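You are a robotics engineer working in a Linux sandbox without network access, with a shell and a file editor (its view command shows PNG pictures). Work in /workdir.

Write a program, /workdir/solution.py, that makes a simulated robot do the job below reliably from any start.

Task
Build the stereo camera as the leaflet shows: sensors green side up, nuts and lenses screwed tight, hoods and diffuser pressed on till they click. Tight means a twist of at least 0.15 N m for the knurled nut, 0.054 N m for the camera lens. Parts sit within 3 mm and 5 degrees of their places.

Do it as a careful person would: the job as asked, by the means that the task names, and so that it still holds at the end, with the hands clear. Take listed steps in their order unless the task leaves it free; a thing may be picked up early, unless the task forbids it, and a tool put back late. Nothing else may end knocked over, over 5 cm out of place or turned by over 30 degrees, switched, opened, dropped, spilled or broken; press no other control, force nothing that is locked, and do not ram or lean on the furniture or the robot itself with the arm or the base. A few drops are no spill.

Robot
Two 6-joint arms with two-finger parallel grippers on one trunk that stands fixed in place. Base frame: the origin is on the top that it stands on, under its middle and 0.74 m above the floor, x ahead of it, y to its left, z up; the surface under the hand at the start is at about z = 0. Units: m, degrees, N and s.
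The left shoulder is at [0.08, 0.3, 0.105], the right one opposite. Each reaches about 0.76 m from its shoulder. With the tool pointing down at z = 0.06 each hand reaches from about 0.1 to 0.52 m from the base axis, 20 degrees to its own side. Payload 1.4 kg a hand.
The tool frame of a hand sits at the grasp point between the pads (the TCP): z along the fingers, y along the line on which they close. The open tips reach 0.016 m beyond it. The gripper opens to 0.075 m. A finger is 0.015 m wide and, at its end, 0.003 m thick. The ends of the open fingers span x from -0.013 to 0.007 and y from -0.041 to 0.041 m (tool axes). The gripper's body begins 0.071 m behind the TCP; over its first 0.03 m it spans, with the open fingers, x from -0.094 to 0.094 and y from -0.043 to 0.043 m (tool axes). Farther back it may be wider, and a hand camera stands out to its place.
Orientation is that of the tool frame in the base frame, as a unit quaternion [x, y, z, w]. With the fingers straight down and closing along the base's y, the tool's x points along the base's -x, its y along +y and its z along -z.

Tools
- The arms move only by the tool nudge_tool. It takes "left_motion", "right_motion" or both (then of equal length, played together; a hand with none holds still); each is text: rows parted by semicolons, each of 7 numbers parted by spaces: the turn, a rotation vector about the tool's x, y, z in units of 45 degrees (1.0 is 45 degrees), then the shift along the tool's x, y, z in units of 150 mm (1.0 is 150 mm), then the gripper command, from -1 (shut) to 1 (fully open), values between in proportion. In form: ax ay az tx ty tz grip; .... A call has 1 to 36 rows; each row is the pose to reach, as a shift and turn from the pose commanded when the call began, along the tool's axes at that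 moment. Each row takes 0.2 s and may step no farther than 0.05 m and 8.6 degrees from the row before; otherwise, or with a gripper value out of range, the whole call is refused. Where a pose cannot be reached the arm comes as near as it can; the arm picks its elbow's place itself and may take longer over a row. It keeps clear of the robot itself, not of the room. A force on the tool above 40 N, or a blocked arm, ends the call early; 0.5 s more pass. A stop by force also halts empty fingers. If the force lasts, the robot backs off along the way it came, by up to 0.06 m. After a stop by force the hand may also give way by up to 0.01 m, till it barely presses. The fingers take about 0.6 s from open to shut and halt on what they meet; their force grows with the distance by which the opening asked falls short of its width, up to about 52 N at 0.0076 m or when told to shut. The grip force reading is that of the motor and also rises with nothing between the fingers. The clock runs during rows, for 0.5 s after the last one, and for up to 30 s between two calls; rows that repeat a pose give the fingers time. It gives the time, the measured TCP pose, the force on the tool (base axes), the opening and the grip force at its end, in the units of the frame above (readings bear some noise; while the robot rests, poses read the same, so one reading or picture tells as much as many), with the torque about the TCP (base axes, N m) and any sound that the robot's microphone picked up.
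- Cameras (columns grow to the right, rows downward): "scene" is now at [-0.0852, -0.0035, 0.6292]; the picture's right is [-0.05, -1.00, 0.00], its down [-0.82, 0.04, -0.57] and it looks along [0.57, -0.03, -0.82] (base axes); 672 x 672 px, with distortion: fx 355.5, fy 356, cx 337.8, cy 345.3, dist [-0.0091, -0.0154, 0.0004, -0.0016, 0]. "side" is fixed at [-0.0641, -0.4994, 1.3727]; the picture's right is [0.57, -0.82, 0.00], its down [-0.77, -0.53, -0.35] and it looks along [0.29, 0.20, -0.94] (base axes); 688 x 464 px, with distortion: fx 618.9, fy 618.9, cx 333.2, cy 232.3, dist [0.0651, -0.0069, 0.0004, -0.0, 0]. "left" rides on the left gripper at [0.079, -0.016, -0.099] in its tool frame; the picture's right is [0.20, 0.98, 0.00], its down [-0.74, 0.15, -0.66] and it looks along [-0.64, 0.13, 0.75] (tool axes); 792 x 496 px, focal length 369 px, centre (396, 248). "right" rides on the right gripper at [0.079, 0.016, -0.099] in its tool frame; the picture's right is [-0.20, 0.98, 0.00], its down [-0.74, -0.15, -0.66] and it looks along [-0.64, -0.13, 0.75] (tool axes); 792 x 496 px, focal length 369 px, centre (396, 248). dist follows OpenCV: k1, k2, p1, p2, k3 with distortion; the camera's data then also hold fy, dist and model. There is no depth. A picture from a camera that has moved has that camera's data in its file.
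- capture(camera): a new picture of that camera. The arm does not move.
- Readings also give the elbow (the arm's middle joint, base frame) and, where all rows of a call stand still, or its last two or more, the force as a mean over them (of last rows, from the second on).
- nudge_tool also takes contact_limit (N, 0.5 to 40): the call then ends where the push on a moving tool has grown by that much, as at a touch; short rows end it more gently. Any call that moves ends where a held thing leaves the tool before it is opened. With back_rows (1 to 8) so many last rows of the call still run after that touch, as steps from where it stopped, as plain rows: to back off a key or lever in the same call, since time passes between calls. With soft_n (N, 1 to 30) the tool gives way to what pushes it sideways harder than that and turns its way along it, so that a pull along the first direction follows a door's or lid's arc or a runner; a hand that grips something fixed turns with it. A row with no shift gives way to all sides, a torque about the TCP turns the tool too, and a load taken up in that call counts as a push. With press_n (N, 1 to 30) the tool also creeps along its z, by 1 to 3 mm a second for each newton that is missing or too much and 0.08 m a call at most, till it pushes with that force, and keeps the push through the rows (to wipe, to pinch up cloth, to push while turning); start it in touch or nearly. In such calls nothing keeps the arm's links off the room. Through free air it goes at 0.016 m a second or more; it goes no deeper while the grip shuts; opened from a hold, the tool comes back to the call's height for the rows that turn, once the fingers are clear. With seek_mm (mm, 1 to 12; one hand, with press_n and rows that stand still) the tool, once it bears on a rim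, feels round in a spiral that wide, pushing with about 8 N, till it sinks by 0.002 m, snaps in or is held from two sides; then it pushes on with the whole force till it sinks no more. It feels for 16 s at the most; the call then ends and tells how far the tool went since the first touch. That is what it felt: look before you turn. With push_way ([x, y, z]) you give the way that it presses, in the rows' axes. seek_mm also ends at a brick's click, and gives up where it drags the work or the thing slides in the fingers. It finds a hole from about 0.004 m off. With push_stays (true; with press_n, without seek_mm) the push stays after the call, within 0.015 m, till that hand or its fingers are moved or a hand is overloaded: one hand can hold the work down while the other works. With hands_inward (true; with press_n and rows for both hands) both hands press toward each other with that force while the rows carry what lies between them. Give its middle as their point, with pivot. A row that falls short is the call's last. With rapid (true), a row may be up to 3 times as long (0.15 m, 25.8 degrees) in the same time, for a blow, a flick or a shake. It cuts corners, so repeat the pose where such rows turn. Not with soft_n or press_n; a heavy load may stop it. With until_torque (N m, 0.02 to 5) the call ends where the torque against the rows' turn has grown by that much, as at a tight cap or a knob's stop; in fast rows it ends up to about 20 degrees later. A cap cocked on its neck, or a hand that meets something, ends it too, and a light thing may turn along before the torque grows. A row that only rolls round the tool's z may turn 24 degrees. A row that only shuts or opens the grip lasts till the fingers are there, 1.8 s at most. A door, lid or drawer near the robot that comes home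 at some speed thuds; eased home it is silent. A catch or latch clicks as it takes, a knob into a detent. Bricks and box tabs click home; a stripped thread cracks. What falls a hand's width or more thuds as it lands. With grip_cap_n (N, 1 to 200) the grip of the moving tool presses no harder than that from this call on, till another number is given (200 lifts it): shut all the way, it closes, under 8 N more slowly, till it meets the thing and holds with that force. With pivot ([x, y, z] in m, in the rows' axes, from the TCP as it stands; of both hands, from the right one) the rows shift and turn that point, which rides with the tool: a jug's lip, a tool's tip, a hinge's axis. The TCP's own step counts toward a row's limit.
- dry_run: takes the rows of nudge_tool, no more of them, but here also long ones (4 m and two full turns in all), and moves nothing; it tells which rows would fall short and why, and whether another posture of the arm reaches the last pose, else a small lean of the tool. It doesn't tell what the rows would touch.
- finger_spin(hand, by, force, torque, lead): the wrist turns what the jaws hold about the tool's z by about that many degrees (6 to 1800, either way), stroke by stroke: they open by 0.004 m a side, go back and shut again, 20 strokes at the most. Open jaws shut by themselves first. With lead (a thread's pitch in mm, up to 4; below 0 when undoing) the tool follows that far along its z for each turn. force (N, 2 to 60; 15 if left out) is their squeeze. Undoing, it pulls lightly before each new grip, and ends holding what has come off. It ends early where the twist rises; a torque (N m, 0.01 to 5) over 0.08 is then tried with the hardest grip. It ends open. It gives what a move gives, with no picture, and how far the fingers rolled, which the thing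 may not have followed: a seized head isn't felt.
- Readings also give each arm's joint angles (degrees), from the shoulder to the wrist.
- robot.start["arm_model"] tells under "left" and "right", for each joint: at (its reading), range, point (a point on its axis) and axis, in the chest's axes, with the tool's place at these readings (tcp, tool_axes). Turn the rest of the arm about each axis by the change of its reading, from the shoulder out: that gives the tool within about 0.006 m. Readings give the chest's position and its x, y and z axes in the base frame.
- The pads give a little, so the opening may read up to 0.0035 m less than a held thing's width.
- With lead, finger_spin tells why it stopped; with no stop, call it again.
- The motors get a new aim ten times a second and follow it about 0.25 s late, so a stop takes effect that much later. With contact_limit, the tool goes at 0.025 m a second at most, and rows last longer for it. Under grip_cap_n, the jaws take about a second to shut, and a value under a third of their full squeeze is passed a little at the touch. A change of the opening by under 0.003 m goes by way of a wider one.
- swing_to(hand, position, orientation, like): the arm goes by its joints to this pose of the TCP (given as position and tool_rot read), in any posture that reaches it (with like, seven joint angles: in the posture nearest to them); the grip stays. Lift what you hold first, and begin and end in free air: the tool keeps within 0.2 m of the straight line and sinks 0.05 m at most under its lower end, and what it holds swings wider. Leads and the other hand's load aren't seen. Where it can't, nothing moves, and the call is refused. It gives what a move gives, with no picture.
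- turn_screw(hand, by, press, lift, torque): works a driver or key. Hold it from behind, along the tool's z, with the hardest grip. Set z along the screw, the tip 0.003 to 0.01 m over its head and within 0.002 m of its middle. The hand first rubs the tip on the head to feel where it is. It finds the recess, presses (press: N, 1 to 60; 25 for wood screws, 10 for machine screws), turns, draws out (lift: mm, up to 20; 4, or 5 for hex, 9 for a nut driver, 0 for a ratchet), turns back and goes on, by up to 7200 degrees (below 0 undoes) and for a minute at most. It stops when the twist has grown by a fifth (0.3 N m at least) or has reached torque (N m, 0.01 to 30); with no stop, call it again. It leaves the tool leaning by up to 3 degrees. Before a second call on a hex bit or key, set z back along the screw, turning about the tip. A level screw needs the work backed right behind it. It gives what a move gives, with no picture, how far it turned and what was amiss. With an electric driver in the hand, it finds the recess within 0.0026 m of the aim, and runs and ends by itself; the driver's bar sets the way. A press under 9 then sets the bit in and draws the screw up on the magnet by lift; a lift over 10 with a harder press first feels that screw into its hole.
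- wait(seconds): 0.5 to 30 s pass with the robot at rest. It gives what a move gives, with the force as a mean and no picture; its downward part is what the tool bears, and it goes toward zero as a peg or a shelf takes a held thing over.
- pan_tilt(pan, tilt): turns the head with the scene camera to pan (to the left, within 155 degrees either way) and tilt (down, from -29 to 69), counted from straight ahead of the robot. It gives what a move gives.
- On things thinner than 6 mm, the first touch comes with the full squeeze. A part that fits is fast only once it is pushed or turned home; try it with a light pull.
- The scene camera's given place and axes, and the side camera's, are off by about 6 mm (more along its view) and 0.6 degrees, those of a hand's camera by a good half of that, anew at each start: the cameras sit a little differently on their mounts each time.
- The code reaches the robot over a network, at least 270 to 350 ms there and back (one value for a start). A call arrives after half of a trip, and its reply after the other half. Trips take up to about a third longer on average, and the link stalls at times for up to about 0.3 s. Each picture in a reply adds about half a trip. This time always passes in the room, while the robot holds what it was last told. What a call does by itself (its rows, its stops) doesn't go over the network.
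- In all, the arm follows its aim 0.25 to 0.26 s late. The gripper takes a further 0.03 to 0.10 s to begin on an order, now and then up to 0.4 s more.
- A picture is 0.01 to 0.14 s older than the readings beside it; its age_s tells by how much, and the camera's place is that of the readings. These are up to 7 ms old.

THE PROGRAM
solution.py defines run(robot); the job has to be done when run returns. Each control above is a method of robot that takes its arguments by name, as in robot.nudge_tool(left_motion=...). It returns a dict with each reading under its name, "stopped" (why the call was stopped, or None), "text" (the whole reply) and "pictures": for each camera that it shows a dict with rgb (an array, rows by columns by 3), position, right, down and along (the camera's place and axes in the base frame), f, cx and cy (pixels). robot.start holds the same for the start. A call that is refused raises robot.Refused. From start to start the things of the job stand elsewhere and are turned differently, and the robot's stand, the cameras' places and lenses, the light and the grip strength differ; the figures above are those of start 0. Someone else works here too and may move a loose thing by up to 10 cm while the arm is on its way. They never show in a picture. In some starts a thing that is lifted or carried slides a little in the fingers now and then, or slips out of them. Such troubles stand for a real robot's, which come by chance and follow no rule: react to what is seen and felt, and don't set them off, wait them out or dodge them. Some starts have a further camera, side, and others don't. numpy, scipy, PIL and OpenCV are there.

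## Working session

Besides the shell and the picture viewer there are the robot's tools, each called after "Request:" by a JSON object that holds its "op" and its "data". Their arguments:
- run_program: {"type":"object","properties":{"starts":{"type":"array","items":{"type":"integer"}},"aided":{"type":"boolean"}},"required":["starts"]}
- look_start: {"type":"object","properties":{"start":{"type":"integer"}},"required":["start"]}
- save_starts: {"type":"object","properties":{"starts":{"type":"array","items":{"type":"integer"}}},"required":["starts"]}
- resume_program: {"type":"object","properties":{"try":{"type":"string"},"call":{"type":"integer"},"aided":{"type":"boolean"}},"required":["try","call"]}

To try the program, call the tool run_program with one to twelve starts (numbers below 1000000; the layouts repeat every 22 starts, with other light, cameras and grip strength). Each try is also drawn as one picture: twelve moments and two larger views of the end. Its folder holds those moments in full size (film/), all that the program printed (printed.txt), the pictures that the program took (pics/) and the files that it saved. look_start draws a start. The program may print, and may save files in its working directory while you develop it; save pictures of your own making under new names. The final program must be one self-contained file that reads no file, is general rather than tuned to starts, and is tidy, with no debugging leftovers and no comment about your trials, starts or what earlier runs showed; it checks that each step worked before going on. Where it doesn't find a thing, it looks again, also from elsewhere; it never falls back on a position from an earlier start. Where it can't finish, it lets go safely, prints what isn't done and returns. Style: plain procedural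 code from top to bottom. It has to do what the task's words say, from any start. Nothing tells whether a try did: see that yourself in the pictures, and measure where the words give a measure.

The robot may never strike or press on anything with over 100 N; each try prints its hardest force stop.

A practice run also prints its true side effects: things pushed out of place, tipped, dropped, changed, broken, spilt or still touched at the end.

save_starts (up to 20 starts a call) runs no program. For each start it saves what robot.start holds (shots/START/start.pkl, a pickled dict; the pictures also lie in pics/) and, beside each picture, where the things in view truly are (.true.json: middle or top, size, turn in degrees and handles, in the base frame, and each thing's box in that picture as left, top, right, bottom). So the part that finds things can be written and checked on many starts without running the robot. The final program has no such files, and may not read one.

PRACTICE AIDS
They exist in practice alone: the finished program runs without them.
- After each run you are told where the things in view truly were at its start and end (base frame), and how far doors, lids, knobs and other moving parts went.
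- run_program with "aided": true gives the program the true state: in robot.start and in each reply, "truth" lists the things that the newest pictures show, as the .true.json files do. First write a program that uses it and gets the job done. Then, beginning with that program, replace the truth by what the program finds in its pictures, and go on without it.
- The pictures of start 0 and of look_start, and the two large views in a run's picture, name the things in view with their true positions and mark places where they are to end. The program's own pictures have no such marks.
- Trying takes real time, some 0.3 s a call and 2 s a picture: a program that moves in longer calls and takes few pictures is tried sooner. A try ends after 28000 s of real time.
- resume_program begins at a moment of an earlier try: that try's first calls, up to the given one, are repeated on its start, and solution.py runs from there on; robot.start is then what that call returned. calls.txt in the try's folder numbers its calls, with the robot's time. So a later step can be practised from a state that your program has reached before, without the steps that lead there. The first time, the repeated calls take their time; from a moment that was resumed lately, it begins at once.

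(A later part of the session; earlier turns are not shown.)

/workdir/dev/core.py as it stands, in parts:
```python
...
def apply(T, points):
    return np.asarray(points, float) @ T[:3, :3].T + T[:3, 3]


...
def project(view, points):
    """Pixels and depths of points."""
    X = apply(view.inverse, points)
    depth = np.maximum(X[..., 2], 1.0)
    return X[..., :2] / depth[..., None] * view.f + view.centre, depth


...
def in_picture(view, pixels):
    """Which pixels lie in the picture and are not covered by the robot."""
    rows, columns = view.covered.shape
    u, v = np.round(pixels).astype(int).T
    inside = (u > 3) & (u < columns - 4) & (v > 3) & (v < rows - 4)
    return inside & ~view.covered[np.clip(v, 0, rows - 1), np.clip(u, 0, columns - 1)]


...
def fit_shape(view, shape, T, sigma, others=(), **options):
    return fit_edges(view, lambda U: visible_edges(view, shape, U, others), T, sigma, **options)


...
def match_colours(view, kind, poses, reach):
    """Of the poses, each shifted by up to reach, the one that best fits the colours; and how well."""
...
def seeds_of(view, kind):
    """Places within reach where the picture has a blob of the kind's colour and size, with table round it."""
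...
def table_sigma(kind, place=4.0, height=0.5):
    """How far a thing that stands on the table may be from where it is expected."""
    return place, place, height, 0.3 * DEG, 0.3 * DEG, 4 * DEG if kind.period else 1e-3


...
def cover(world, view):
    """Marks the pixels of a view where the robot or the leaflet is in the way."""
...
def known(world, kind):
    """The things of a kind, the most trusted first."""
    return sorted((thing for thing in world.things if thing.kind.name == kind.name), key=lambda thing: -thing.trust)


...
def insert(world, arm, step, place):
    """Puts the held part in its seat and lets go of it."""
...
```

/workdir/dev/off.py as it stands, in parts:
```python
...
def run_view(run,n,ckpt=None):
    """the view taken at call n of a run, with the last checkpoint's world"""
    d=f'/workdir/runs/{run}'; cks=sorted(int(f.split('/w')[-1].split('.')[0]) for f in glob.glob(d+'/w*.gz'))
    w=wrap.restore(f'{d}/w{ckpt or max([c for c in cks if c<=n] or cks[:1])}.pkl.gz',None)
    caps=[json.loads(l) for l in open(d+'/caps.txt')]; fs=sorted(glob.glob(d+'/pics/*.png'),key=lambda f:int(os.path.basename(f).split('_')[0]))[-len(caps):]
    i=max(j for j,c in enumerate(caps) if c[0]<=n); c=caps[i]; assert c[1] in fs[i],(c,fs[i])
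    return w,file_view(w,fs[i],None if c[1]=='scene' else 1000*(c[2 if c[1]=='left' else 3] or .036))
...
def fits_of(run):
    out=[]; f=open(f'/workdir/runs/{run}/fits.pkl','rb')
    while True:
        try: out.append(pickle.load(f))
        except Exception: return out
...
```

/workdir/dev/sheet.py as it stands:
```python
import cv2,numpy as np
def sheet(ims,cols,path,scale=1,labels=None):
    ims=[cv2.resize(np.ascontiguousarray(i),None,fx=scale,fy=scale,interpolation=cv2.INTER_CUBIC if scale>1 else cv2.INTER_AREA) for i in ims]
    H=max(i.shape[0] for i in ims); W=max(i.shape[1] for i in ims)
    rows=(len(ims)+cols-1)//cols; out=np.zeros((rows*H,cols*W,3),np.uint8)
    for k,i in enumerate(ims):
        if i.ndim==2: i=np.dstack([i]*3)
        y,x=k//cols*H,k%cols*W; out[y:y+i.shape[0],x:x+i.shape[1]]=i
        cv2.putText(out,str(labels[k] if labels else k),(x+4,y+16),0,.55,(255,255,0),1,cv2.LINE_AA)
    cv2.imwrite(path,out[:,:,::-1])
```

```bash
cd /workdir; cat dev/dv.py dev/t_p.py dev/t_z.py dev/t_f.py; ls runs/032_start34; sed -n 395,410p runs/032_start34/calls.txt | cut -c1-250
```

```text
"""development helpers"""
import sys,pickle,copy,time,numpy as np,cv2
import core
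from core import *
np.set_printoptions(precision=2,suppress=True,linewidth=190)
NAMES={'camera back plate':'back plate','sensor board':'sensor board','light filter':'light filter','lens holder':'lens holder','brass spacer':'spacer','blue projector':'projector','orange front plate':'front plate','knurled nut':'nut','camera lens':'lens','lens hood':'hood','white diffuser':'diffuser'}
class Rec:
    def __init__(s,robot): s.r=robot; s.start=robot.start; s.Refused=robot.Refused; s.last=robot.start; s.truth=robot.start.get('truth'); s.n=0; s.log=[]; s.t=robot.start.get('time',0)
    def __getattr__(s,k):
        f=getattr(s.r,k)
        def g(**kw):
            r=f(**kw); s.n+=1; s.last=r; s.t=r.get('time',s.t)
            if r.get('truth'): s.truth=r['truth']
            s.log.append((k,kw,dict(r)))
            extra={a:b for a,b in r.items() if a not in s.start and a not in('taken','stops so far') and 'allow a turn' not in a and a not in('truth','pictures') and 'mean force' not in a}
            if r.get('stopped') or extra: print('   !!',s.n,k,r.get('stopped'),{a:b for a,b in extra.items() if not a.startswith('stop')})
            return r
        return g
def tofile(): sys.stdout=open('out.txt','w',buffering=1)
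def tlist(t): return t['things'] if isinstance(t,dict) else t
def tpose(t):
    k=KINDS[NAMES[t['name']]]; return k,pose(t['centre'][0]*1000,t['centre'][1]*1000,k.rest,t['yaw']*DEG)
def merge_truth(w,tr):
    for t in tlist(tr):
        if t['name'] not in NAMES: continue
        k,T=tpose(t)
        if not any(h.kind.name==k.name and length((h.spot.pose-T)[:2,3])<20 for h in w.things): w.things.append(Record(kind=k,spot=Record(pose=T),true=T))
def v6(T): v=untwist(T); return np.r_[v[:3],v[3:]/DEG]
def overlay(view,items,name,z=2,crop=None):
    im=cv2.resize(view.rgb,None,fx=z,fy=z,interpolation=cv2.INTER_CUBIC)
    for i,(shape,T) in enumerate(items):
        for x,y in visible_edges(view,shape,T,items[:i]+items[i+1:])[1]: cv2.circle(im,(int((x+.5)*z),int((y+.5)*z)),1,[(255,0,255),(0,255,0),(255,255,0)][i%3],-1)
    if crop: im=im[crop[1]*z:crop[3]*z,crop[0]*z:crop[2]*z]
    cv2.imwrite(name+'.png',im[:,:,::-1])
def save(w,name):
    r=w.robot; w.robot=None; pickle.dump(w,open(name,'wb')); w.robot=r
def load(name,robot):
    w=pickle.load(open(name,'rb')); w.robot=robot; return w
def goj(w,a,T,**kw):
    q=joints_for(a.hand,reading_for(a,T)); assert slack(q)>0,(q/DEG)
    return play(w,a,by_joints(a.hand,joints_for(a.hand,a.command),q),**kw)
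def refit(w,v,search=12):
    out=[]
    for h in sorted(w.things,key=lambda h:'plate' not in h.kind.name):
        if h.spot is None: continue
        px,d=project(v,h.spot.pose[None,:3,3]); big='plate' in h.kind.name
        if not big and (not in_picture(v,px)[0] or d[0]>450): continue
        if len(visible_edges(v,h.kind.shape,h.spot.pose)[0])<(100 if big else 15): continue
        sig=(10,10,5,2*DEG,2*DEG,4*DEG) if big else (10,10,1,.5*DEG,.5*DEG,4*DEG if h.kind.period else 1e-3)
        T,su,_=fit_shape(v,h.kind.shape,h.spot.pose,sig,search=search*(2 if big else 1),reaches=(8,6,4,3,2,2,1.5) if big else (4,3,2,1.5))
        out.append(f'{h.kind.name[:6]} {su:.2f}')
        if su>0.5:
            add_sighting(w,v,h,T)
            if big: calibrate(w); refresh(v)
    if w.sightings: m=calibrate(w); refresh(v); print('  refit',out,'misfit',np.percentile(m,[50,90,100]))
"""t_p.py RUN n... : sheet of the pictures taken at (or last before) these calls"""
from off import *
ims=[]
for a in sys.argv[1:]:
    if '_' in a: run=a; caps=[json.loads(l)[0] for l in open(f'/workdir/runs/{run}/caps.txt')]; continue
    n=max(c for c in caps if c<=int(a)); im=cv2.imread(pic_file(run,n))[:,:,::-1].copy()
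    im=cv2.resize(im,(int(im.shape[1]*420/im.shape[0]),420)); cv2.putText(im,str(n),(5,20),0,.7,(255,255,0),2); ims.append(im)
rows=[[]]
for im in ims:
    if sum(i.shape[1] for i in rows[-1])+im.shape[1]>1700: rows.append([])
    rows[-1].append(im)
rows=[np.hstack(r) for r in rows]; W=max(r.shape[1] for r in rows)
cv2.imwrite('/workdir/view/c.png',np.vstack([np.pad(r,((0,0),(0,W-r.shape[1]),(0,0))) for r in rows])[:,:,::-1])
"""t_z.py RUN x y half n... : crops round a table place in the pictures at these calls"""
from off import *
ims=[]; run=sys.argv[1]; x,y,half=map(float,sys.argv[2:5])
for n in sys.argv[5:]:
    w,v=run_view(run,int(n)); p,d=project(v,np.array([x,y,10.])); r=half*v.f/d; s=170/r
    im=cv2.warpAffine(v.rgb,np.float32([[s,0,170-s*p[0]],[0,s,170-s*p[1]]]),(340,340),flags=cv2.INTER_CUBIC); ims.append(im)
sheet(ims,5,'/workdir/view/c.png',1,sys.argv[5:])
from off import *
ims=[]; F={}
for a in sys.argv[2:]:
    if '_' in a: run=a; F=fits_of(run); continue
    fs=[f for f in F if f['n']==int(a)]
    if not fs: ims.append(cv2.resize(cv2.imread(pic_file(run,int(a)))[:,:,::-1],None,fx=2,fy=2)[200:800,400:1200]); continue
    v=fit_view(run,fs[0]); best={}
    for f in fs:
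        k=len(f['shape']),f['shape'][0].a
        if f['su']>best.get(k,{'su':0})['su']: best[k]=f
    print(a,[(f['caller'],round(f['su'],2)) for f in best.values()])
    overlay(v,[(f['shape'],f['T']) for f in best.values()],'/tmp/o'); im=cv2.imread('/tmp/o.png')[:,:,::-1]; ims.append(im if sys.argv[1]=='full' else im[200:800,400:1200])
sheet(ims,2,'../view/c.png',.55 if sys.argv[1]=='full' else 1)
calls.txt
caps.txt
film
film.png
fits.pkl
out.txt
pics
printed.txt
solution.py
w106.pkl.gz
w112.pkl.gz
w199.pkl.gz
w233.pkl.gz
w247.pkl.gz
w256.pkl.gz
w341.pkl.gz
w359.pkl.gz
w368.pkl.gz
w399.pkl.gz
w423.pkl.gz
w432.pkl.gz
w459.pkl.gz
w468.pkl.gz
w475.pkl.gz
w484.pkl.gz
w494.pkl.gz
w503.pkl.gz
w556.pkl.gz
w565.pkl.gz
w76.pkl.gz
395 674.0 s nudge_tool
396 674.4 s capture
397 675.8 s nudge_tool
398 677.5 s nudge_tool
399 677.8 s capture
400 678.6 s dry_run
401 685.0 s nudge_tool
402 685.4 s dry_run
403 690.0 s nudge_tool
404 690.4 s capture
405 690.9 s dry_run
406 695.6 s nudge_tool
407 697.5 s pan_tilt
408 697.8 s capture
409 699.9 s pan_tilt
410 700.3 s capture
```

```bash
cd /workdir/dev; python t_p.py 032_start27 212 218 236 247 1011 1029; cat > t_a.py <<'E'
from off import *
run=sys.argv[1]; name=sys.argv[2]
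for n in sys.argv[3:]:
    w,v=run_view(run,int(n)); cover(w,v); k=KINDS[name]; v.likely={}
    print(n,'seeds',np.array(seeds_of(v,k)).round().tolist())
    for t in known(w,k):
        T=t.spot.pose; c,U=match_colours(v,k,[T],12); U2,e,_=fit_shape(v,k.shape,U,table_sigma(k),reaches=(3,2,1.5)); U3,e3,_=fit_shape(v,k.shape,T,table_sigma(k),search=14)
        print('  ',T[:3,3],f'col {c:.2f} edges {e:.2f}',U2[:3,3],f'direct {e3:.2f}',U3[:3,3])
E
python t_a.py 032_start27 'light filter' 212 218 236 247; python t_a.py 032_start27 lens 1011 1029 1047
```

```text
212 seeds [[372.0, -82.0], [428.0, 138.0]]
   [267.69 204.13  14.  ] col 0.26 edges 0.51 [267.66 204.    14.11] direct 0.97 [268.64 204.44  14.27]
   [294.88 135.96  14.  ] col 0.04 edges 0.99 [295.89 135.48  14.14] direct 0.98 [295.89 135.47  14.14]
   [417.21 146.86  14.  ] col 0.32 edges 0.35 [416.68 164.12  14.1 ] direct 0.16 [414.85 155.43  13.9 ]
218 seeds [[424.0, 138.0]]
   [267.69 204.13  14.  ] col 0.25 edges 0.33 [267.68 206.79  14.32] direct 0.95 [268.26 204.52  14.3 ]
   [294.88 135.96  14.  ] col 0.07 edges 0.99 [295.5  135.56  14.13] direct 0.99 [295.5  135.56  14.12]
   [417.21 146.86  14.  ] col 0.32 edges 0.35 [415.35 165.72  14.1 ] direct 0.13 [413.11 157.21  13.94]
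236 seeds [[428.0, 134.0]]
   [267.76 204.69  14.  ] col 0.25 edges 0.40 [267.99 205.81  14.25] direct 0.93 [268.28 204.25  14.37]
247 seeds [[376.0, -82.0], [296.0, 134.0]]
   [267.8  204.72  14.  ] col 0.08 edges 0.99 [268.37 204.17  14.  ] direct 0.99 [268.38 204.17  14.  ]
   [295.19 135.9   14.  ] col 0.49 edges 0.97 [295.55 135.39  14.09] direct 0.97 [295.54 135.41  14.1 ]
1011 seeds [[696.0, -290.0]]
   [ 754.7  -296.21    0.  ] col 0.84 edges 0.78 [ 747.36 -295.23   -0.76] direct 0.77 [ 748.29 -295.34   -0.99]
1029 seeds [[704.0, -278.0], [748.0, -218.0]]
   [ 754.7  -296.21    0.  ] col 0.83 edges 0.75 [ 748.16 -292.59   -0.81] direct 0.75 [ 749.13 -292.93   -1.09]
1047 seeds [[700.0, -278.0]]
```

View /workdir/view/c.png

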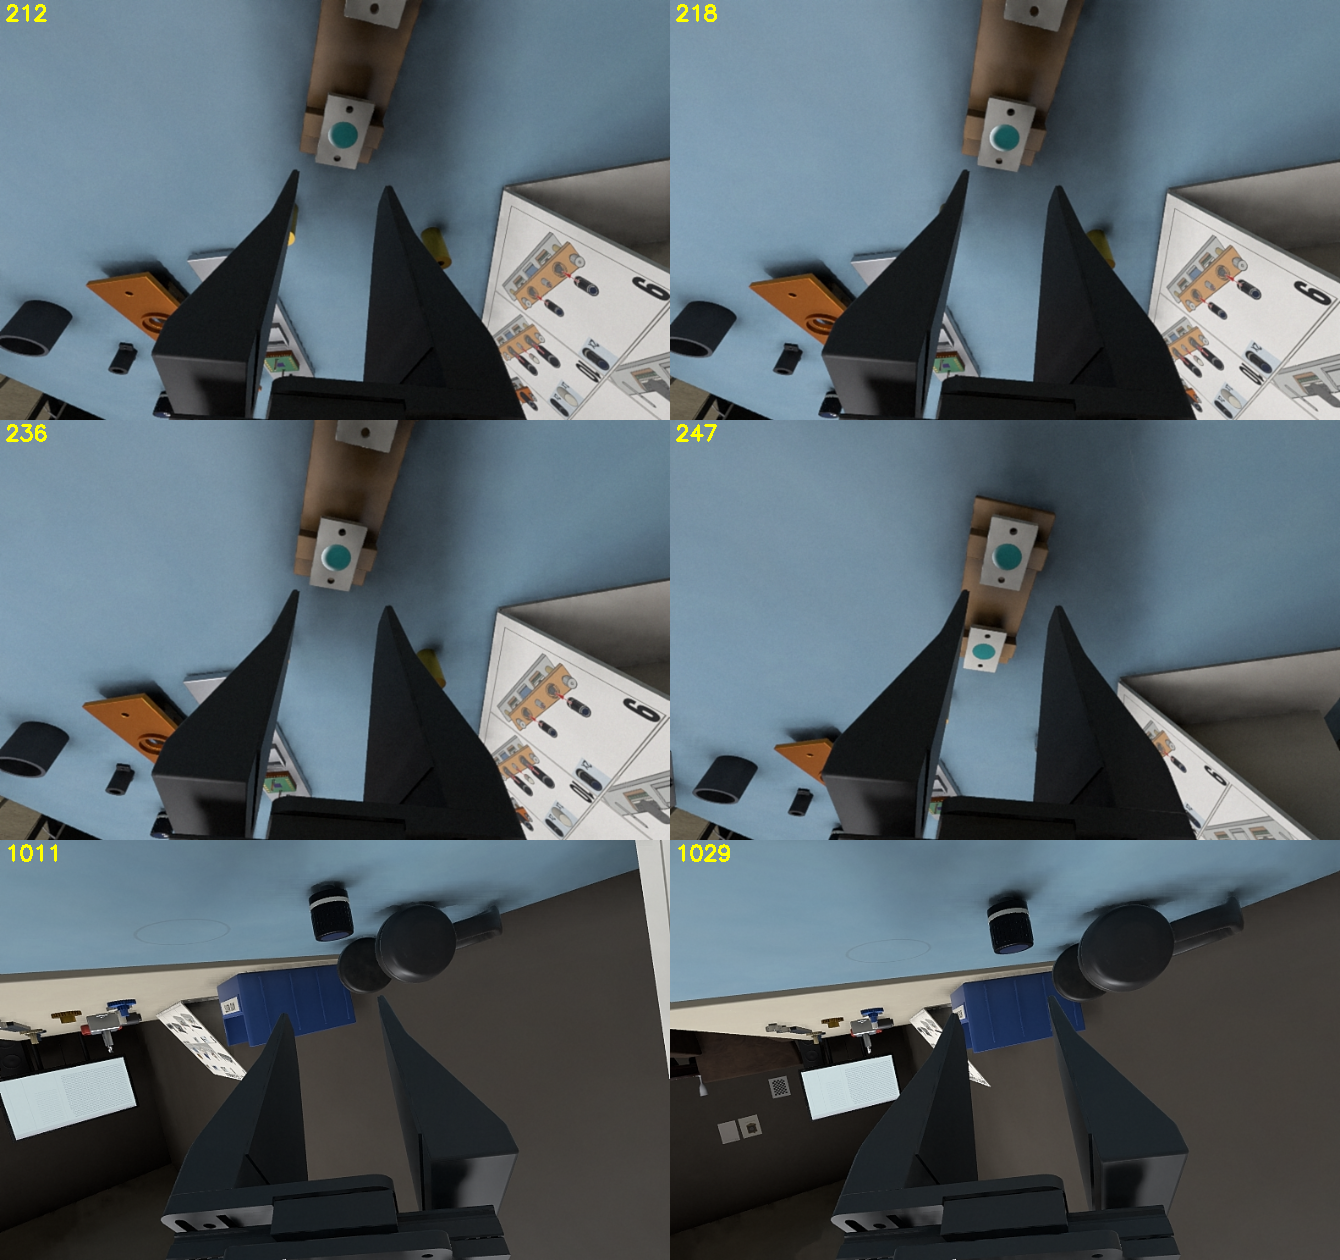

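```bash
cd /workdir; for s in 22 23 27 34; do echo "#### $s"; awk '/=====/{f=($4=="front")} f' runs/032_start$s/out.txt | grep -v "plan\|observe\|work (" | cut -c1-140; done; echo; awk '/=====/{f=($4=="light")} f' runs/032_start34/out.txt | grep -v "observe\|work (" | cut -c1-150 | head -30; awk '/=====/{f=($4=="spacer")} f' runs/032_start22/out.txt | grep  "load\|picked\|lined\|SETB" | cut -c1-150 | head -30
```

```text
#### 22
[515 879s] ===== front plate 0 cpu80 01:18
[529 896s]  picked open 55.5 su 0.87 (-0.3 -0.2 -1.5 -0.6 -0.4 0.2)
[534 902s]   lined (3.1 -2.6 26.9 -0.7 -0.4 0.2) F(-2.1 -1.5 -2.0) sag 4.3
[539 912s]   lower 9.0 (0.8 -1.9 16.3 -0.3 -0.2 -0.0) F(-0.7 -0.3 4.1) aim (0.0 0.0)
[545 924s]   lower 9.0 (0.6 0.2 8.7 0.0 -0.3 -0.0) F(0.2 0.1 -1.3) aim (-0.1 0.9)
[546 926s]   lower -6.0 (1.3 1.7 3.2 0.5 -0.3 0.2) F(1.0 -0.5 7.3) aim (0.2 1.1)
[548 944s]   felt (1.4 1.0 3.9 0.2 1.3 0.1) F(-0.1 -0.1 -0.6)
[549 946s]   lower -6.0 (0.7 1.4 3.3 0.6 1.1 0.2) F(1.6 -0.2 4.8) aim (1.4 1.0)
[551 964s]   felt (0.3 1.2 3.7 -0.3 0.9 0.2) F(1.4 -0.5 1.3)
[552 966s]   lower -6.0 (0.3 1.8 3.1 0.6 0.5 0.2) F(0.3 -0.7 4.3) aim (0.3 1.2)
[554 984s]   felt (0.1 1.1 3.7 -0.4 0.2 0.1) F(0.6 -0.6 0.3)
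[554 984s] SETBACK the front plate stuck on its way in ['main', 'run', 'build_in', 'insert', 'slide_home']
Setback: the front plate stuck on its way in
[554 984s] ===== front plate 0 cpu81 01:21
[559 993s]   load (-0.1 0.0 0.1 0.3 -2.8 -0.1) su 0.86
[560 996s]   lined (1.9 1.7 27.5 0.6 -1.0 0.0) F(-1.2 -1.2 -1.7) sag 5.9
[565 1007s]   lower 9.0 (0.4 1.3 16.8 0.2 -0.3 -0.2) F(-0.7 0.8 5.7) aim (0.0 0.0)
[570 1018s]   lower 9.0 (0.0 0.7 16.4 0.2 -0.3 -0.1) F(-0.6 -0.4 5.5) aim (-0.1 -0.7)
[576 1030s]   lower 9.0 (0.8 -0.6 16.6 0.1 -0.3 0.0) F(1.2 0.9 5.1) aim (0.0 -1.4)
[579 1037s]   lower 9.0 (-0.1 -0.2 16.4 -0.2 -0.2 -0.1) F(-0.9 -0.9 4.2) aim (-0.8 -1.3)
[585 1049s]   lower 9.0 (-0.9 0.3 7.1 0.4 -0.2 0.0) F(0.9 -0.3 -1.2) aim (-1.7 -0.7)
[586 1051s]   lower -6.0 (-1.1 -0.2 4.1 -0.1 -0.2 -0.1) F(-0.4 0.9 6.5) aim (-1.5 -0.7)
[588 1069s]   felt (-3.3 -1.0 0.2 0.8 1.0 -0.1) F(0.4 -0.4 -0.5)
[589 1070s]   lower -6.0 (-3.2 -1.5 -0.6 0.1 0.8 -0.1) F(-1.0 2.6 4.0) aim (-3.3 -1.0)
[590 1070s]   load (0.0 0.0 -0.1 0.1 -1.2 -0.0) su 0.87
[590 1070s]   held True (0.5 0.7 -0.2) along 0.0 across 0.9
[593 1074s]   seen z 0.53 su 0.89
#### 23
[574 949s] ===== front plate 0 cpu125 01:17
[589 968s]  picked open 55.6 su 0.84 (-1.7 -0.0 1.2 -0.5 -0.1 0.1)
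[594 975s]   lined (3.2 -3.6 28.4 -0.6 -0.3 -0.1) F(-2.1 -0.6 -1.3) sag 5.6
[599 985s]   lower 9.0 (-0.0 -0.4 6.9 -0.1 0.2 0.1) F(-0.1 0.4 -1.3) aim (0.0 0.0)
[600 987s]   lower -6.0 (0.1 1.1 3.5 0.5 0.4 -0.1) F(-0.2 0.2 8.4) aim (-0.0 -0.4)
[602 1005s]   felt (-0.8 1.2 3.8 0.5 0.3 0.2) F(-0.4 -0.3 0.4)
[603 1007s]   lower -6.0 (-1.0 1.3 3.3 0.5 0.3 0.1) F(-0.1 -1.6 6.0) aim (-0.8 1.2)
[605 1025s]   felt (-1.1 1.2 4.1 0.1 -0.1 0.3) F(-0.1 -1.0 0.2)
[606 1027s]   lower -6.0 (-1.6 1.6 3.5 0.1 -0.1 0.3) F(-0.3 -1.2 8.3) aim (-1.1 1.2)
[608 1045s]   felt (-1.3 1.4 4.0 -0.4 -0.8 0.3) F(0.9 0.4 0.1)
[608 1045s] SETBACK the front plate stuck on its way in ['main', 'run', 'build_in', 'insert', 'slide_home']
Setback: the front plate stuck on its way in
[608 1045s] ===== front plate 0 cpu126 01:21
[613 1054s]   load (-0.4 -0.0 -0.9 -1.2 1.9 0.0) su 0.22
[614 1058s]   lined (1.8 1.5 24.1 0.3 -0.2 0.1) F(-2.3 0.5 -2.2) sag 1.8
[619 1067s]   lower 9.0 (1.0 0.6 16.0 0.1 -0.4 -0.0) F(0.0 0.0 6.7) aim (0.0 0.0)
[625 1078s]   lower 9.0 (0.6 0.3 16.1 -0.3 -0.2 -0.1) F(-0.4 1.4 4.4) aim (-0.5 -0.5)
[631 1089s]   lower 9.0 (-0.4 0.5 16.0 0.2 -0.4 0.1) F(0.2 0.0 5.2) aim (-1.2 -0.7)
[635 1097s]   lower 9.0 (-0.5 -0.8 9.6 0.1 -0.2 -0.3) F(0.2 -0.1 -1.0) aim (-0.6 -1.7)
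[636 1099s]   lower -6.0 (-0.8 -1.1 -0.9 0.2 -0.1 -0.3) F(0.9 0.8 5.7) aim (-1.3 -1.7)
[637 1099s]   load (0.3 -0.1 1.4 0.6 0.6 -0.1) su 0.83
[637 1099s]   held True (-0.5 0.4 0.4) along -0.1 across 0.7
[640 1103s]   seen z 0.61 su 0.91
#### 27
[528 922s] ===== front plate 0 cpu82 01:17
[542 941s]  picked open 55.8 su 0.86 (-0.5 -0.2 -1.1 -0.5 -0.1 0.0)
[547 947s]   lined (2.0 -2.8 25.9 -0.4 0.1 -0.2) F(-1.5 0.3 -2.6) sag 4.1
[552 958s]   lower 9.0 (0.9 -0.7 7.3 -0.3 -0.2 -0.1) F(0.9 0.3 -0.6) aim (0.0 0.0)
[553 960s]   lower -6.0 (0.8 -0.1 -0.1 -0.0 -0.2 -0.0) F(0.6 0.0 5.0) aim (0.9 -0.6)
[554 960s]   held True (0.1 -0.6 0.2) along -0.0 across 0.6
[557 963s]   seen z 0.59 su 0.87
#### 34

[199 356s] ===== light filter -60 cpu39 01:07
[199 356s]  plan left pitch 0 q6 19 w24 cost 0.9 True (195.7 11.6 30.3) trust 0.77
[204 367s]  plan left pitch 0 q6 19 w24 cost 0.2 True (195.6 11.7 30.3) trust 0.79
[217 383s]  picked open 22.8 su 0.99 (0.1 -0.0 0.3 0.2 -0.1 0.1)
[223 390s]   lined (0.3 -0.0 18.1 0.2 0.2 -0.1) F(0.6 -0.3 0.3) sag 0.0
[228 400s]   lower 4.0 (-0.3 -0.1 5.1 -0.1 0.1 0.0) F(0.7 0.2 0.6) aim (0.0 0.0)
[229 401s]   lower -6.0 (-0.1 -0.2 0.2 -0.2 -0.1 0.0) F(2.6 -1.0 5.1) aim (-0.3 -0.1)
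[230 401s]   held True (-0.4 0.1 1.0) along -1.0 across 0.3
[233 405s]   seen z 0.36 su 0.99
[233 405s] ===== light filter 60 cpu41 01:08
[233 405s]  plan right pitch 0 q6 56 w24 cost 1.3 True (140.8 61.3 30.3) trust 0.80
[238 419s]  plan right pitch 0 q6 56 w24 cost 0.3 True (141.0 61.3 30.3) trust 0.80
[247 430s] SETBACK the fingers did not shut on the light filter as they should ['main', 'run', 'build_in', 'pick', 'take_up']
Setback: the fingers did not shut on the light filter as they should
[256 446s] round nut86:8 diff84@500,-155 hold91:4 lens66:9 filt80:5 nut76:12 hood78:9 hood85@575,-147 spac89:5 hold91:7 lens60:12 spac65:8 proj84:6 pl
[256 446s] ===== light filter 60 cpu48 01:09
[256 446s]  plan right pitch 0 q6 -112 w24 cost 1.8 True (141.1 61.4 30.3) trust 0.80
[259 459s]  plan right pitch 0 q6 -111 w24 cost 1.6 True (146.1 64.7 30.3) trust 0.70
[262 462s]  plan right pitch 0 q6 -111 w24 cost 1.6 True (146.7 64.7 30.3) trust 0.71
[273 474s]  picked open 22.8 su 0.93 (-0.7 0.0 -0.9 -0.5 0.4 -0.3)
[279 483s]   lined (-1.5 -0.1 16.6 -0.3 0.8 -0.2) F(2.1 1.4 1.0) sag 1.1
[284 492s]   lower 4.0 (-0.5 0.3 13.1 0.2 -0.0 -0.1) F(1.6 -1.6 7.3) aim (0.0 0.0)
[287 499s]   lower 4.0 (0.4 -0.5 13.0 0.5 0.2 -0.2) F(1.1 -2.0 7.8) aim (0.4 -0.6)
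[290 505s]   lower 4.0 (-1.4 0.5 13.1 0.6 0.2 0.0) F(0.4 -1.2 5.2) aim (-0.9 -0.6)
[296 516s]   lower 4.0 (-0.4 -1.2 13.5 0.7 -0.1 0.0) F(0.2 -0.4 5.0) aim (-0.6 -1.3)
[301 525s]   lower 4.0 (1.1 0.3 13.0 0.6 -0.0 0.0) F(0.9 -1.3 5.7) aim (0.6 0.3)
[307 535s]   lower 4.0 (-0.2 1.0 13.6 0.5 -0.3 1.4) F(1.4 -0.3 5.7) aim (-0.2 0.8)
[313 546s]   lower 4.0 (-1.7 -0.5 12.6 0.5 -0.0 -1.4) F(0.8 0.3 6.1) aim (-1.4 -0.7)
[319 557s]   lower 4.0 (-0.8 -1.5 13.4 0.0 0.1 0.2) F(1.3 -0.3 6.7) aim (-0.5 -0.7)
[325 567s]   lower 4.0 (-1.5 1.5 13.4 0.3 -0.0 1.5) F(1.9 -0.7 6.6) aim (-1.0 1.8)
[376 628s]  picked open 13.9 su 0.98 (-1.0 0.0 -0.1 -0.4 0.8 -0.1)
[380 633s]   load (-0.6 -0.3 0.6 -0.0 0.4 0.0) su 0.48
[382 636s]   load (-4.6 -0.4 3.8 0.3 2.8 0.0) su 0.44
[382 636s]   lined (-4.1 -1.1 53.8 0.1 3.3 -0.1) F(0.5 -0.2 0.0) sag 1.9
[460 787s] SETBACK the spacer found no way in ['main', 'run', 'build_in', 'insert', 'find_way_in']
[465 793s]   load (4.3 0.6 -2.8 0.1 -3.2 -0.0) su 0.98
[472 801s]   lined (1.7 -0.6 49.7 0.1 -0.2 0.2) F(-0.5 -0.4 0.1) sag 0.0
[482 826s]   load (0.2 0.2 -0.3 0.6 0.1 0.0) su 0.42
[502 859s]  picked open 14.6 su 1.00 (-0.3 -0.1 -2.7 -0.3 -0.3 0.0)
[508 865s]   lined (0.8 -0.8 52.9 0.4 0.0 0.1) F(-1.2 -0.2 -0.5) sag 2.1
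```

```bash
cd /workdir; awk '$1=="[325"{f=1} f' runs/032_start34/out.txt | head -22 | cut -c1-170; cd dev; python t_f.py crop 032_start34 240 264 271 277 279 340 | cut -c1-200; cat ../runs/032_start34/caps.txt | awk -F'[][, ]+' '$2>235 && $2<345{printf "%s ",$2}'
```

```text
[325 567s]   lower 4.0 (-1.5 1.5 13.4 0.3 -0.0 1.5) F(1.9 -0.7 6.6) aim (-1.0 1.8)
[330 576s]   lower 4.0 (-1.0 0.1 13.0 0.4 -0.1 -1.3) F(0.5 -0.7 4.3) aim (-0.2 -0.1)
[336 587s]   lower 4.0 (-2.4 0.6 6.7 0.3 -0.1 0.0) F(0.6 0.6 0.5) aim (-2.0 0.6)
[337 588s]   lower -6.0 (-1.7 0.7 0.8 0.2 -0.1 0.0) F(0.2 -0.2 4.0) aim (-1.8 0.6)
[338 588s]   held True (-1.0 0.4 1.9) along -2.1 across 0.3
[341 592s]   seen z 0.59 su 0.85
[341 592s] ===== lens holder -60 cpu50 01:11
[341 592s]  plan right pitch 0 q6 -98 w21 cost 0.8 True (75.6 125.1 25.5) trust 0.91
[344 597s]  observe right True 1 of 15
[344 597s]  plan right pitch 0 q6 -98 w21 cost 0.5 True (75.7 125.1 25.5) trust 0.91
[356 611s]  picked open 19.8 su 0.85 (-0.4 0.8 0.3 -0.1 -0.3 -0.4)
[358 615s]    !! nudge_tool stopped in row 17 (right hand): the held thing left the tool; the commanded pose is now the measured one {}
[359 617s] SETBACK the part left the fingers ['insert', 'line_up', 'go_over', 'travel', 'play']
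Setback: the part left the fingers
[368 631s] round nut86:8 diff84@499,-155 lens66:9 nut76:12 hood78:9 hood85@575,-147 spac89:5 hold91:7 lens60:12 spac65:8 proj84:6 plat87:7 plat85:7 hold39@570,-514
[368 631s] ===== lens holder -60 cpu55 01:12
[368 631s]  plan left pitch 0 q6 22 w21 cost 0.8 True (352.8 106.6 25.5) trust 0.91
[372 642s]  observe left True 2 of 14
[372 642s]  plan left pitch 0 q6 22 w21 cost 0.3 True (352.7 106.3 25.5) trust 0.91
[383 655s]  picked open 19.8 su 0.99 (0.0 -0.6 -1.9 0.3 0.2 -0.4)
[387 662s]   work (-0.2 -1.0 0.7 -0.3 0.1 -0.2) su 0.84
[389 663s]   work (-0.2 0.2 0.7 -0.3 0.1 -0.0) su 0.85
238 242 252 254 256 259 262 266 271 277 279 338 341 344 Traceback (most recent call last):
  File "/workdir/dev/t_f.py", line 6, in <module>
    if not fs: ims.append(cv2.resize(cv2.imread(pic_file(run,int(a)))[:,:,::-1],None,fx=2,fy=2)[200:800,400:1200]); continue
                                                ~~~~~~~~^^^^^^^^^^^^
  File "/workdir/dev/off.py", line 61, in pic_file
    return cache[run][n]
           ~~~~~~~~~~^^^
KeyError: 240
```

View /workdir/view/c.png

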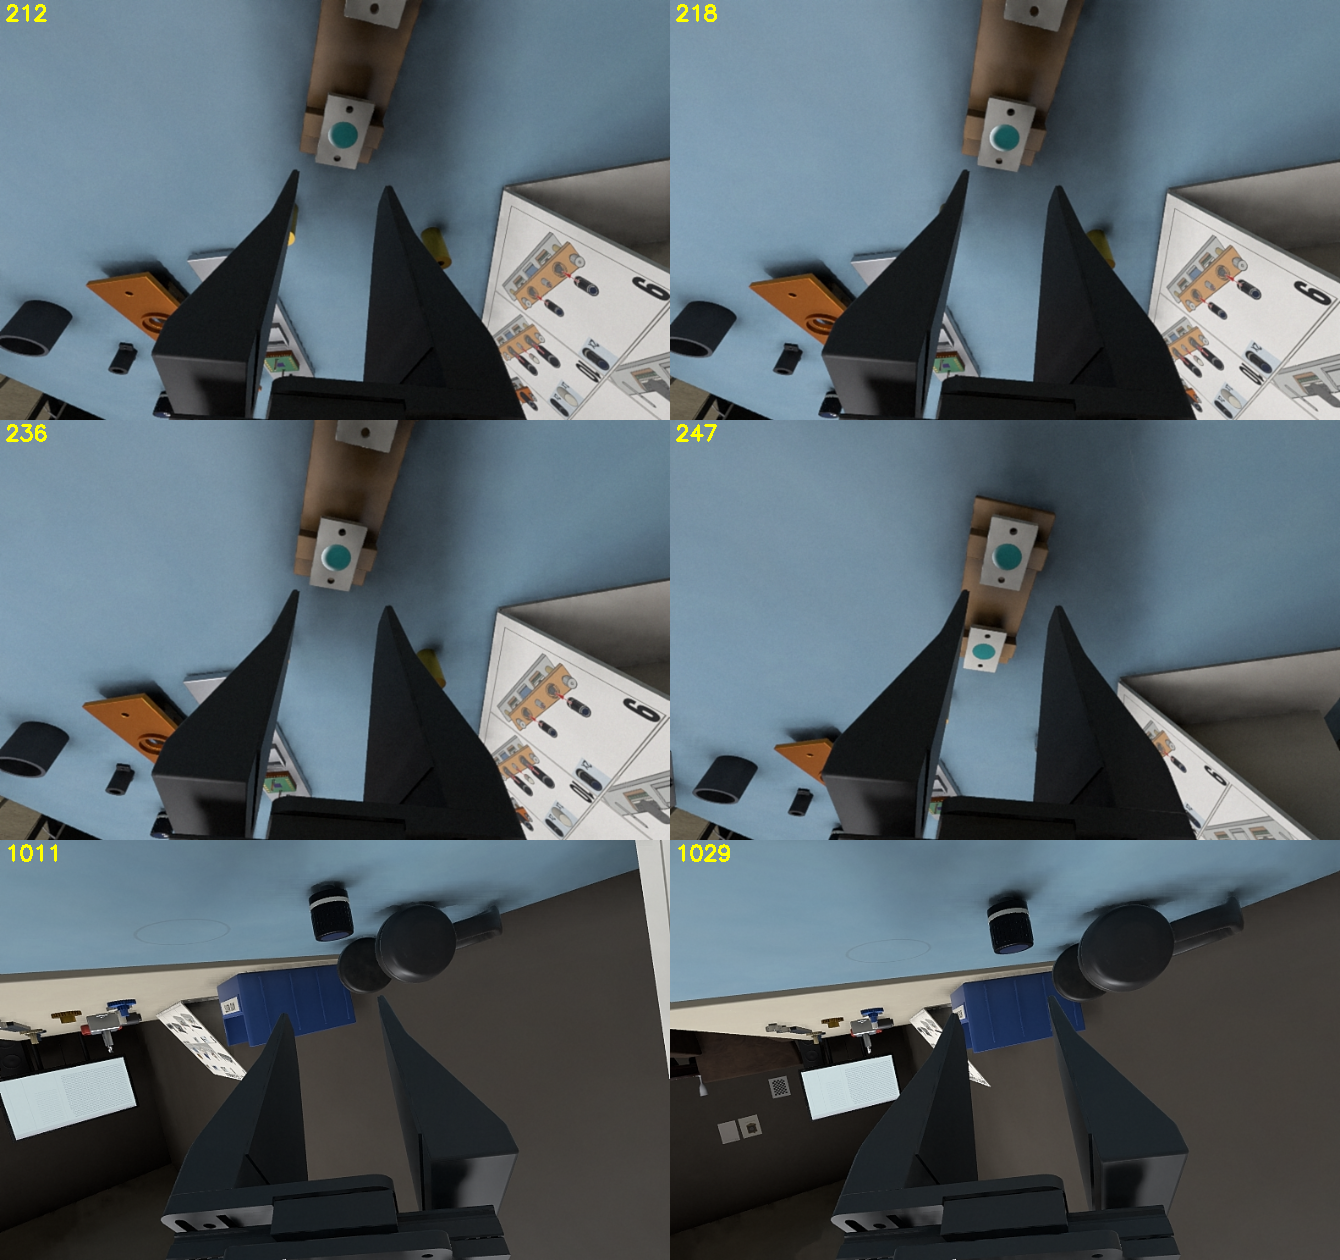

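```bash
cd /workdir/dev; python t_f.py crop 032_start34 242 266 | cut -c1-200 && python - <<'E'
import cv2
im=cv2.imread('/workdir/view/c.png'); cv2.imwrite('/workdir/view/c.png',cv2.resize(im,None,fx=.7,fy=.7))
E
grep -n "^24[3-7] " ../runs/032_start34/calls.txt; python - <<'E'
import sys; sys.path.insert(0,'/workdir/dev')
from off import *
for f in fits_of('032_start34'):
    if f['n'] in (242,266,271): print(f['n'],f['caller'],round(f['su'],2),f['T'][:3,3],f['T0'][:3,3],f['tool'][:3,3])
E
```

```text
242 [('pick', np.float64(0.95))]
266 [('pick', np.float64(0.93))]
243:243 424.3 s nudge_tool
244:244 425.6 s nudge_tool
245:245 427.1 s nudge_tool
246:246 428.3 s nudge_tool
247:247 429.5 s nudge_tool
242 pick 0.95 [141.87  60.34  15.92] [140.96  61.28  14.  ] [140.72  61.46  44.77]
266 pick 0.93 [147.    64.86  15.39] [146.73  64.68  14.  ] [146.79  64.79  44.34]
271 take_up 0.92 [146.65  65.38  15.91] [147.    64.86  15.39] [147.13  64.8   33.12]
```

View /workdir/view/c.png

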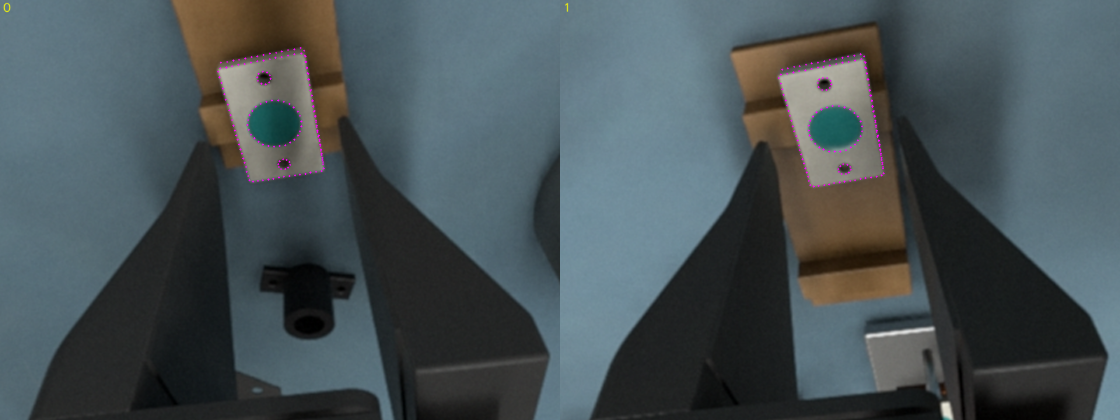

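```bash
cd /workdir; cp -r src src_032; cd dev; cat ed.py; python - <<'E'
from off import *
for n in (212,218,247):
    w,v=run_view('032_start27',n)
    for t in known(w,KINDS['light filter'])[:2]:
        T,su,_=fit_shape(v,t.kind.shape,t.spot.pose,table_sigma(t.kind),search=14)
        p=project(v,apply(T,[(x,y,3.6) for x in(-14,14) for y in (-8,8)]+[(0,0,4)]))[0]
        if su>.9 and in_picture(v,p).all(): print(n,v.tones[p[:,1].astype(int),p[:,0].astype(int)].round(2).tolist())
E
```

```text
def sub(f,a,b):
    s=open('/workdir/src/'+f).read(); assert s.count(a)==1,(f,a,s.count(a)); open('/workdir/src/'+f,'w').write(s.replace(a,b))
def between(f,a,b,new):
    s=open('/workdir/src/'+f).read(); assert s.count(a)==1,(f,a,s.count(a)); i=s.index(a); j=len(s) if b is None else s.index(b,i+len(a)); open('/workdir/src/'+f,'w').write(s[:i]+new+s[j:])
212 [[-0.10000000149011612, 0.3499999940395355, -0.019999999552965164], [-0.1899999976158142, 0.3499999940395355, -0.029999999329447746], [-0.4300000071525574, 0.3700000047683716, -0.03999999910593033], [-0.07999999821186066, 0.3499999940395355, -0.029999999329447746], [-0.8999999761581421, -0.8199999928474426, 0.5099999904632568]]
218 [[-0.10999999940395355, 0.3400000035762787, -0.029999999329447746], [-0.07000000029802322, 0.3400000035762787, -0.029999999329447746], [-0.25999999046325684, 0.36000001430511475, -0.029999999329447746], [0.009999999776482582, 0.3400000035762787, -0.029999999329447746], [-0.8199999928474426, -0.7799999713897705, 0.47999998927116394]]
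247 [[-0.10000000149011612, 0.3400000035762787, -0.03999999910593033], [-0.07000000029802322, 0.3400000035762787, -0.029999999329447746], [-0.05999999865889549, 0.3400000035762787, -0.029999999329447746], [0.029999999329447746, 0.3400000035762787, -0.03999999910593033], [-0.8600000143051147, -0.7900000214576721, 0.5099999904632568]]
247 [[0.36000001430511475, 0.3400000035762787, -0.029999999329447746], [0.4099999964237213, 0.3400000035762787, -0.029999999329447746], [0.20000000298023224, 0.3400000035762787, -0.029999999329447746], [0.25, 0.3400000035762787, -0.03999999910593033], [-0.3499999940395355, -0.6499999761581421, 0.41999998688697815]]
```

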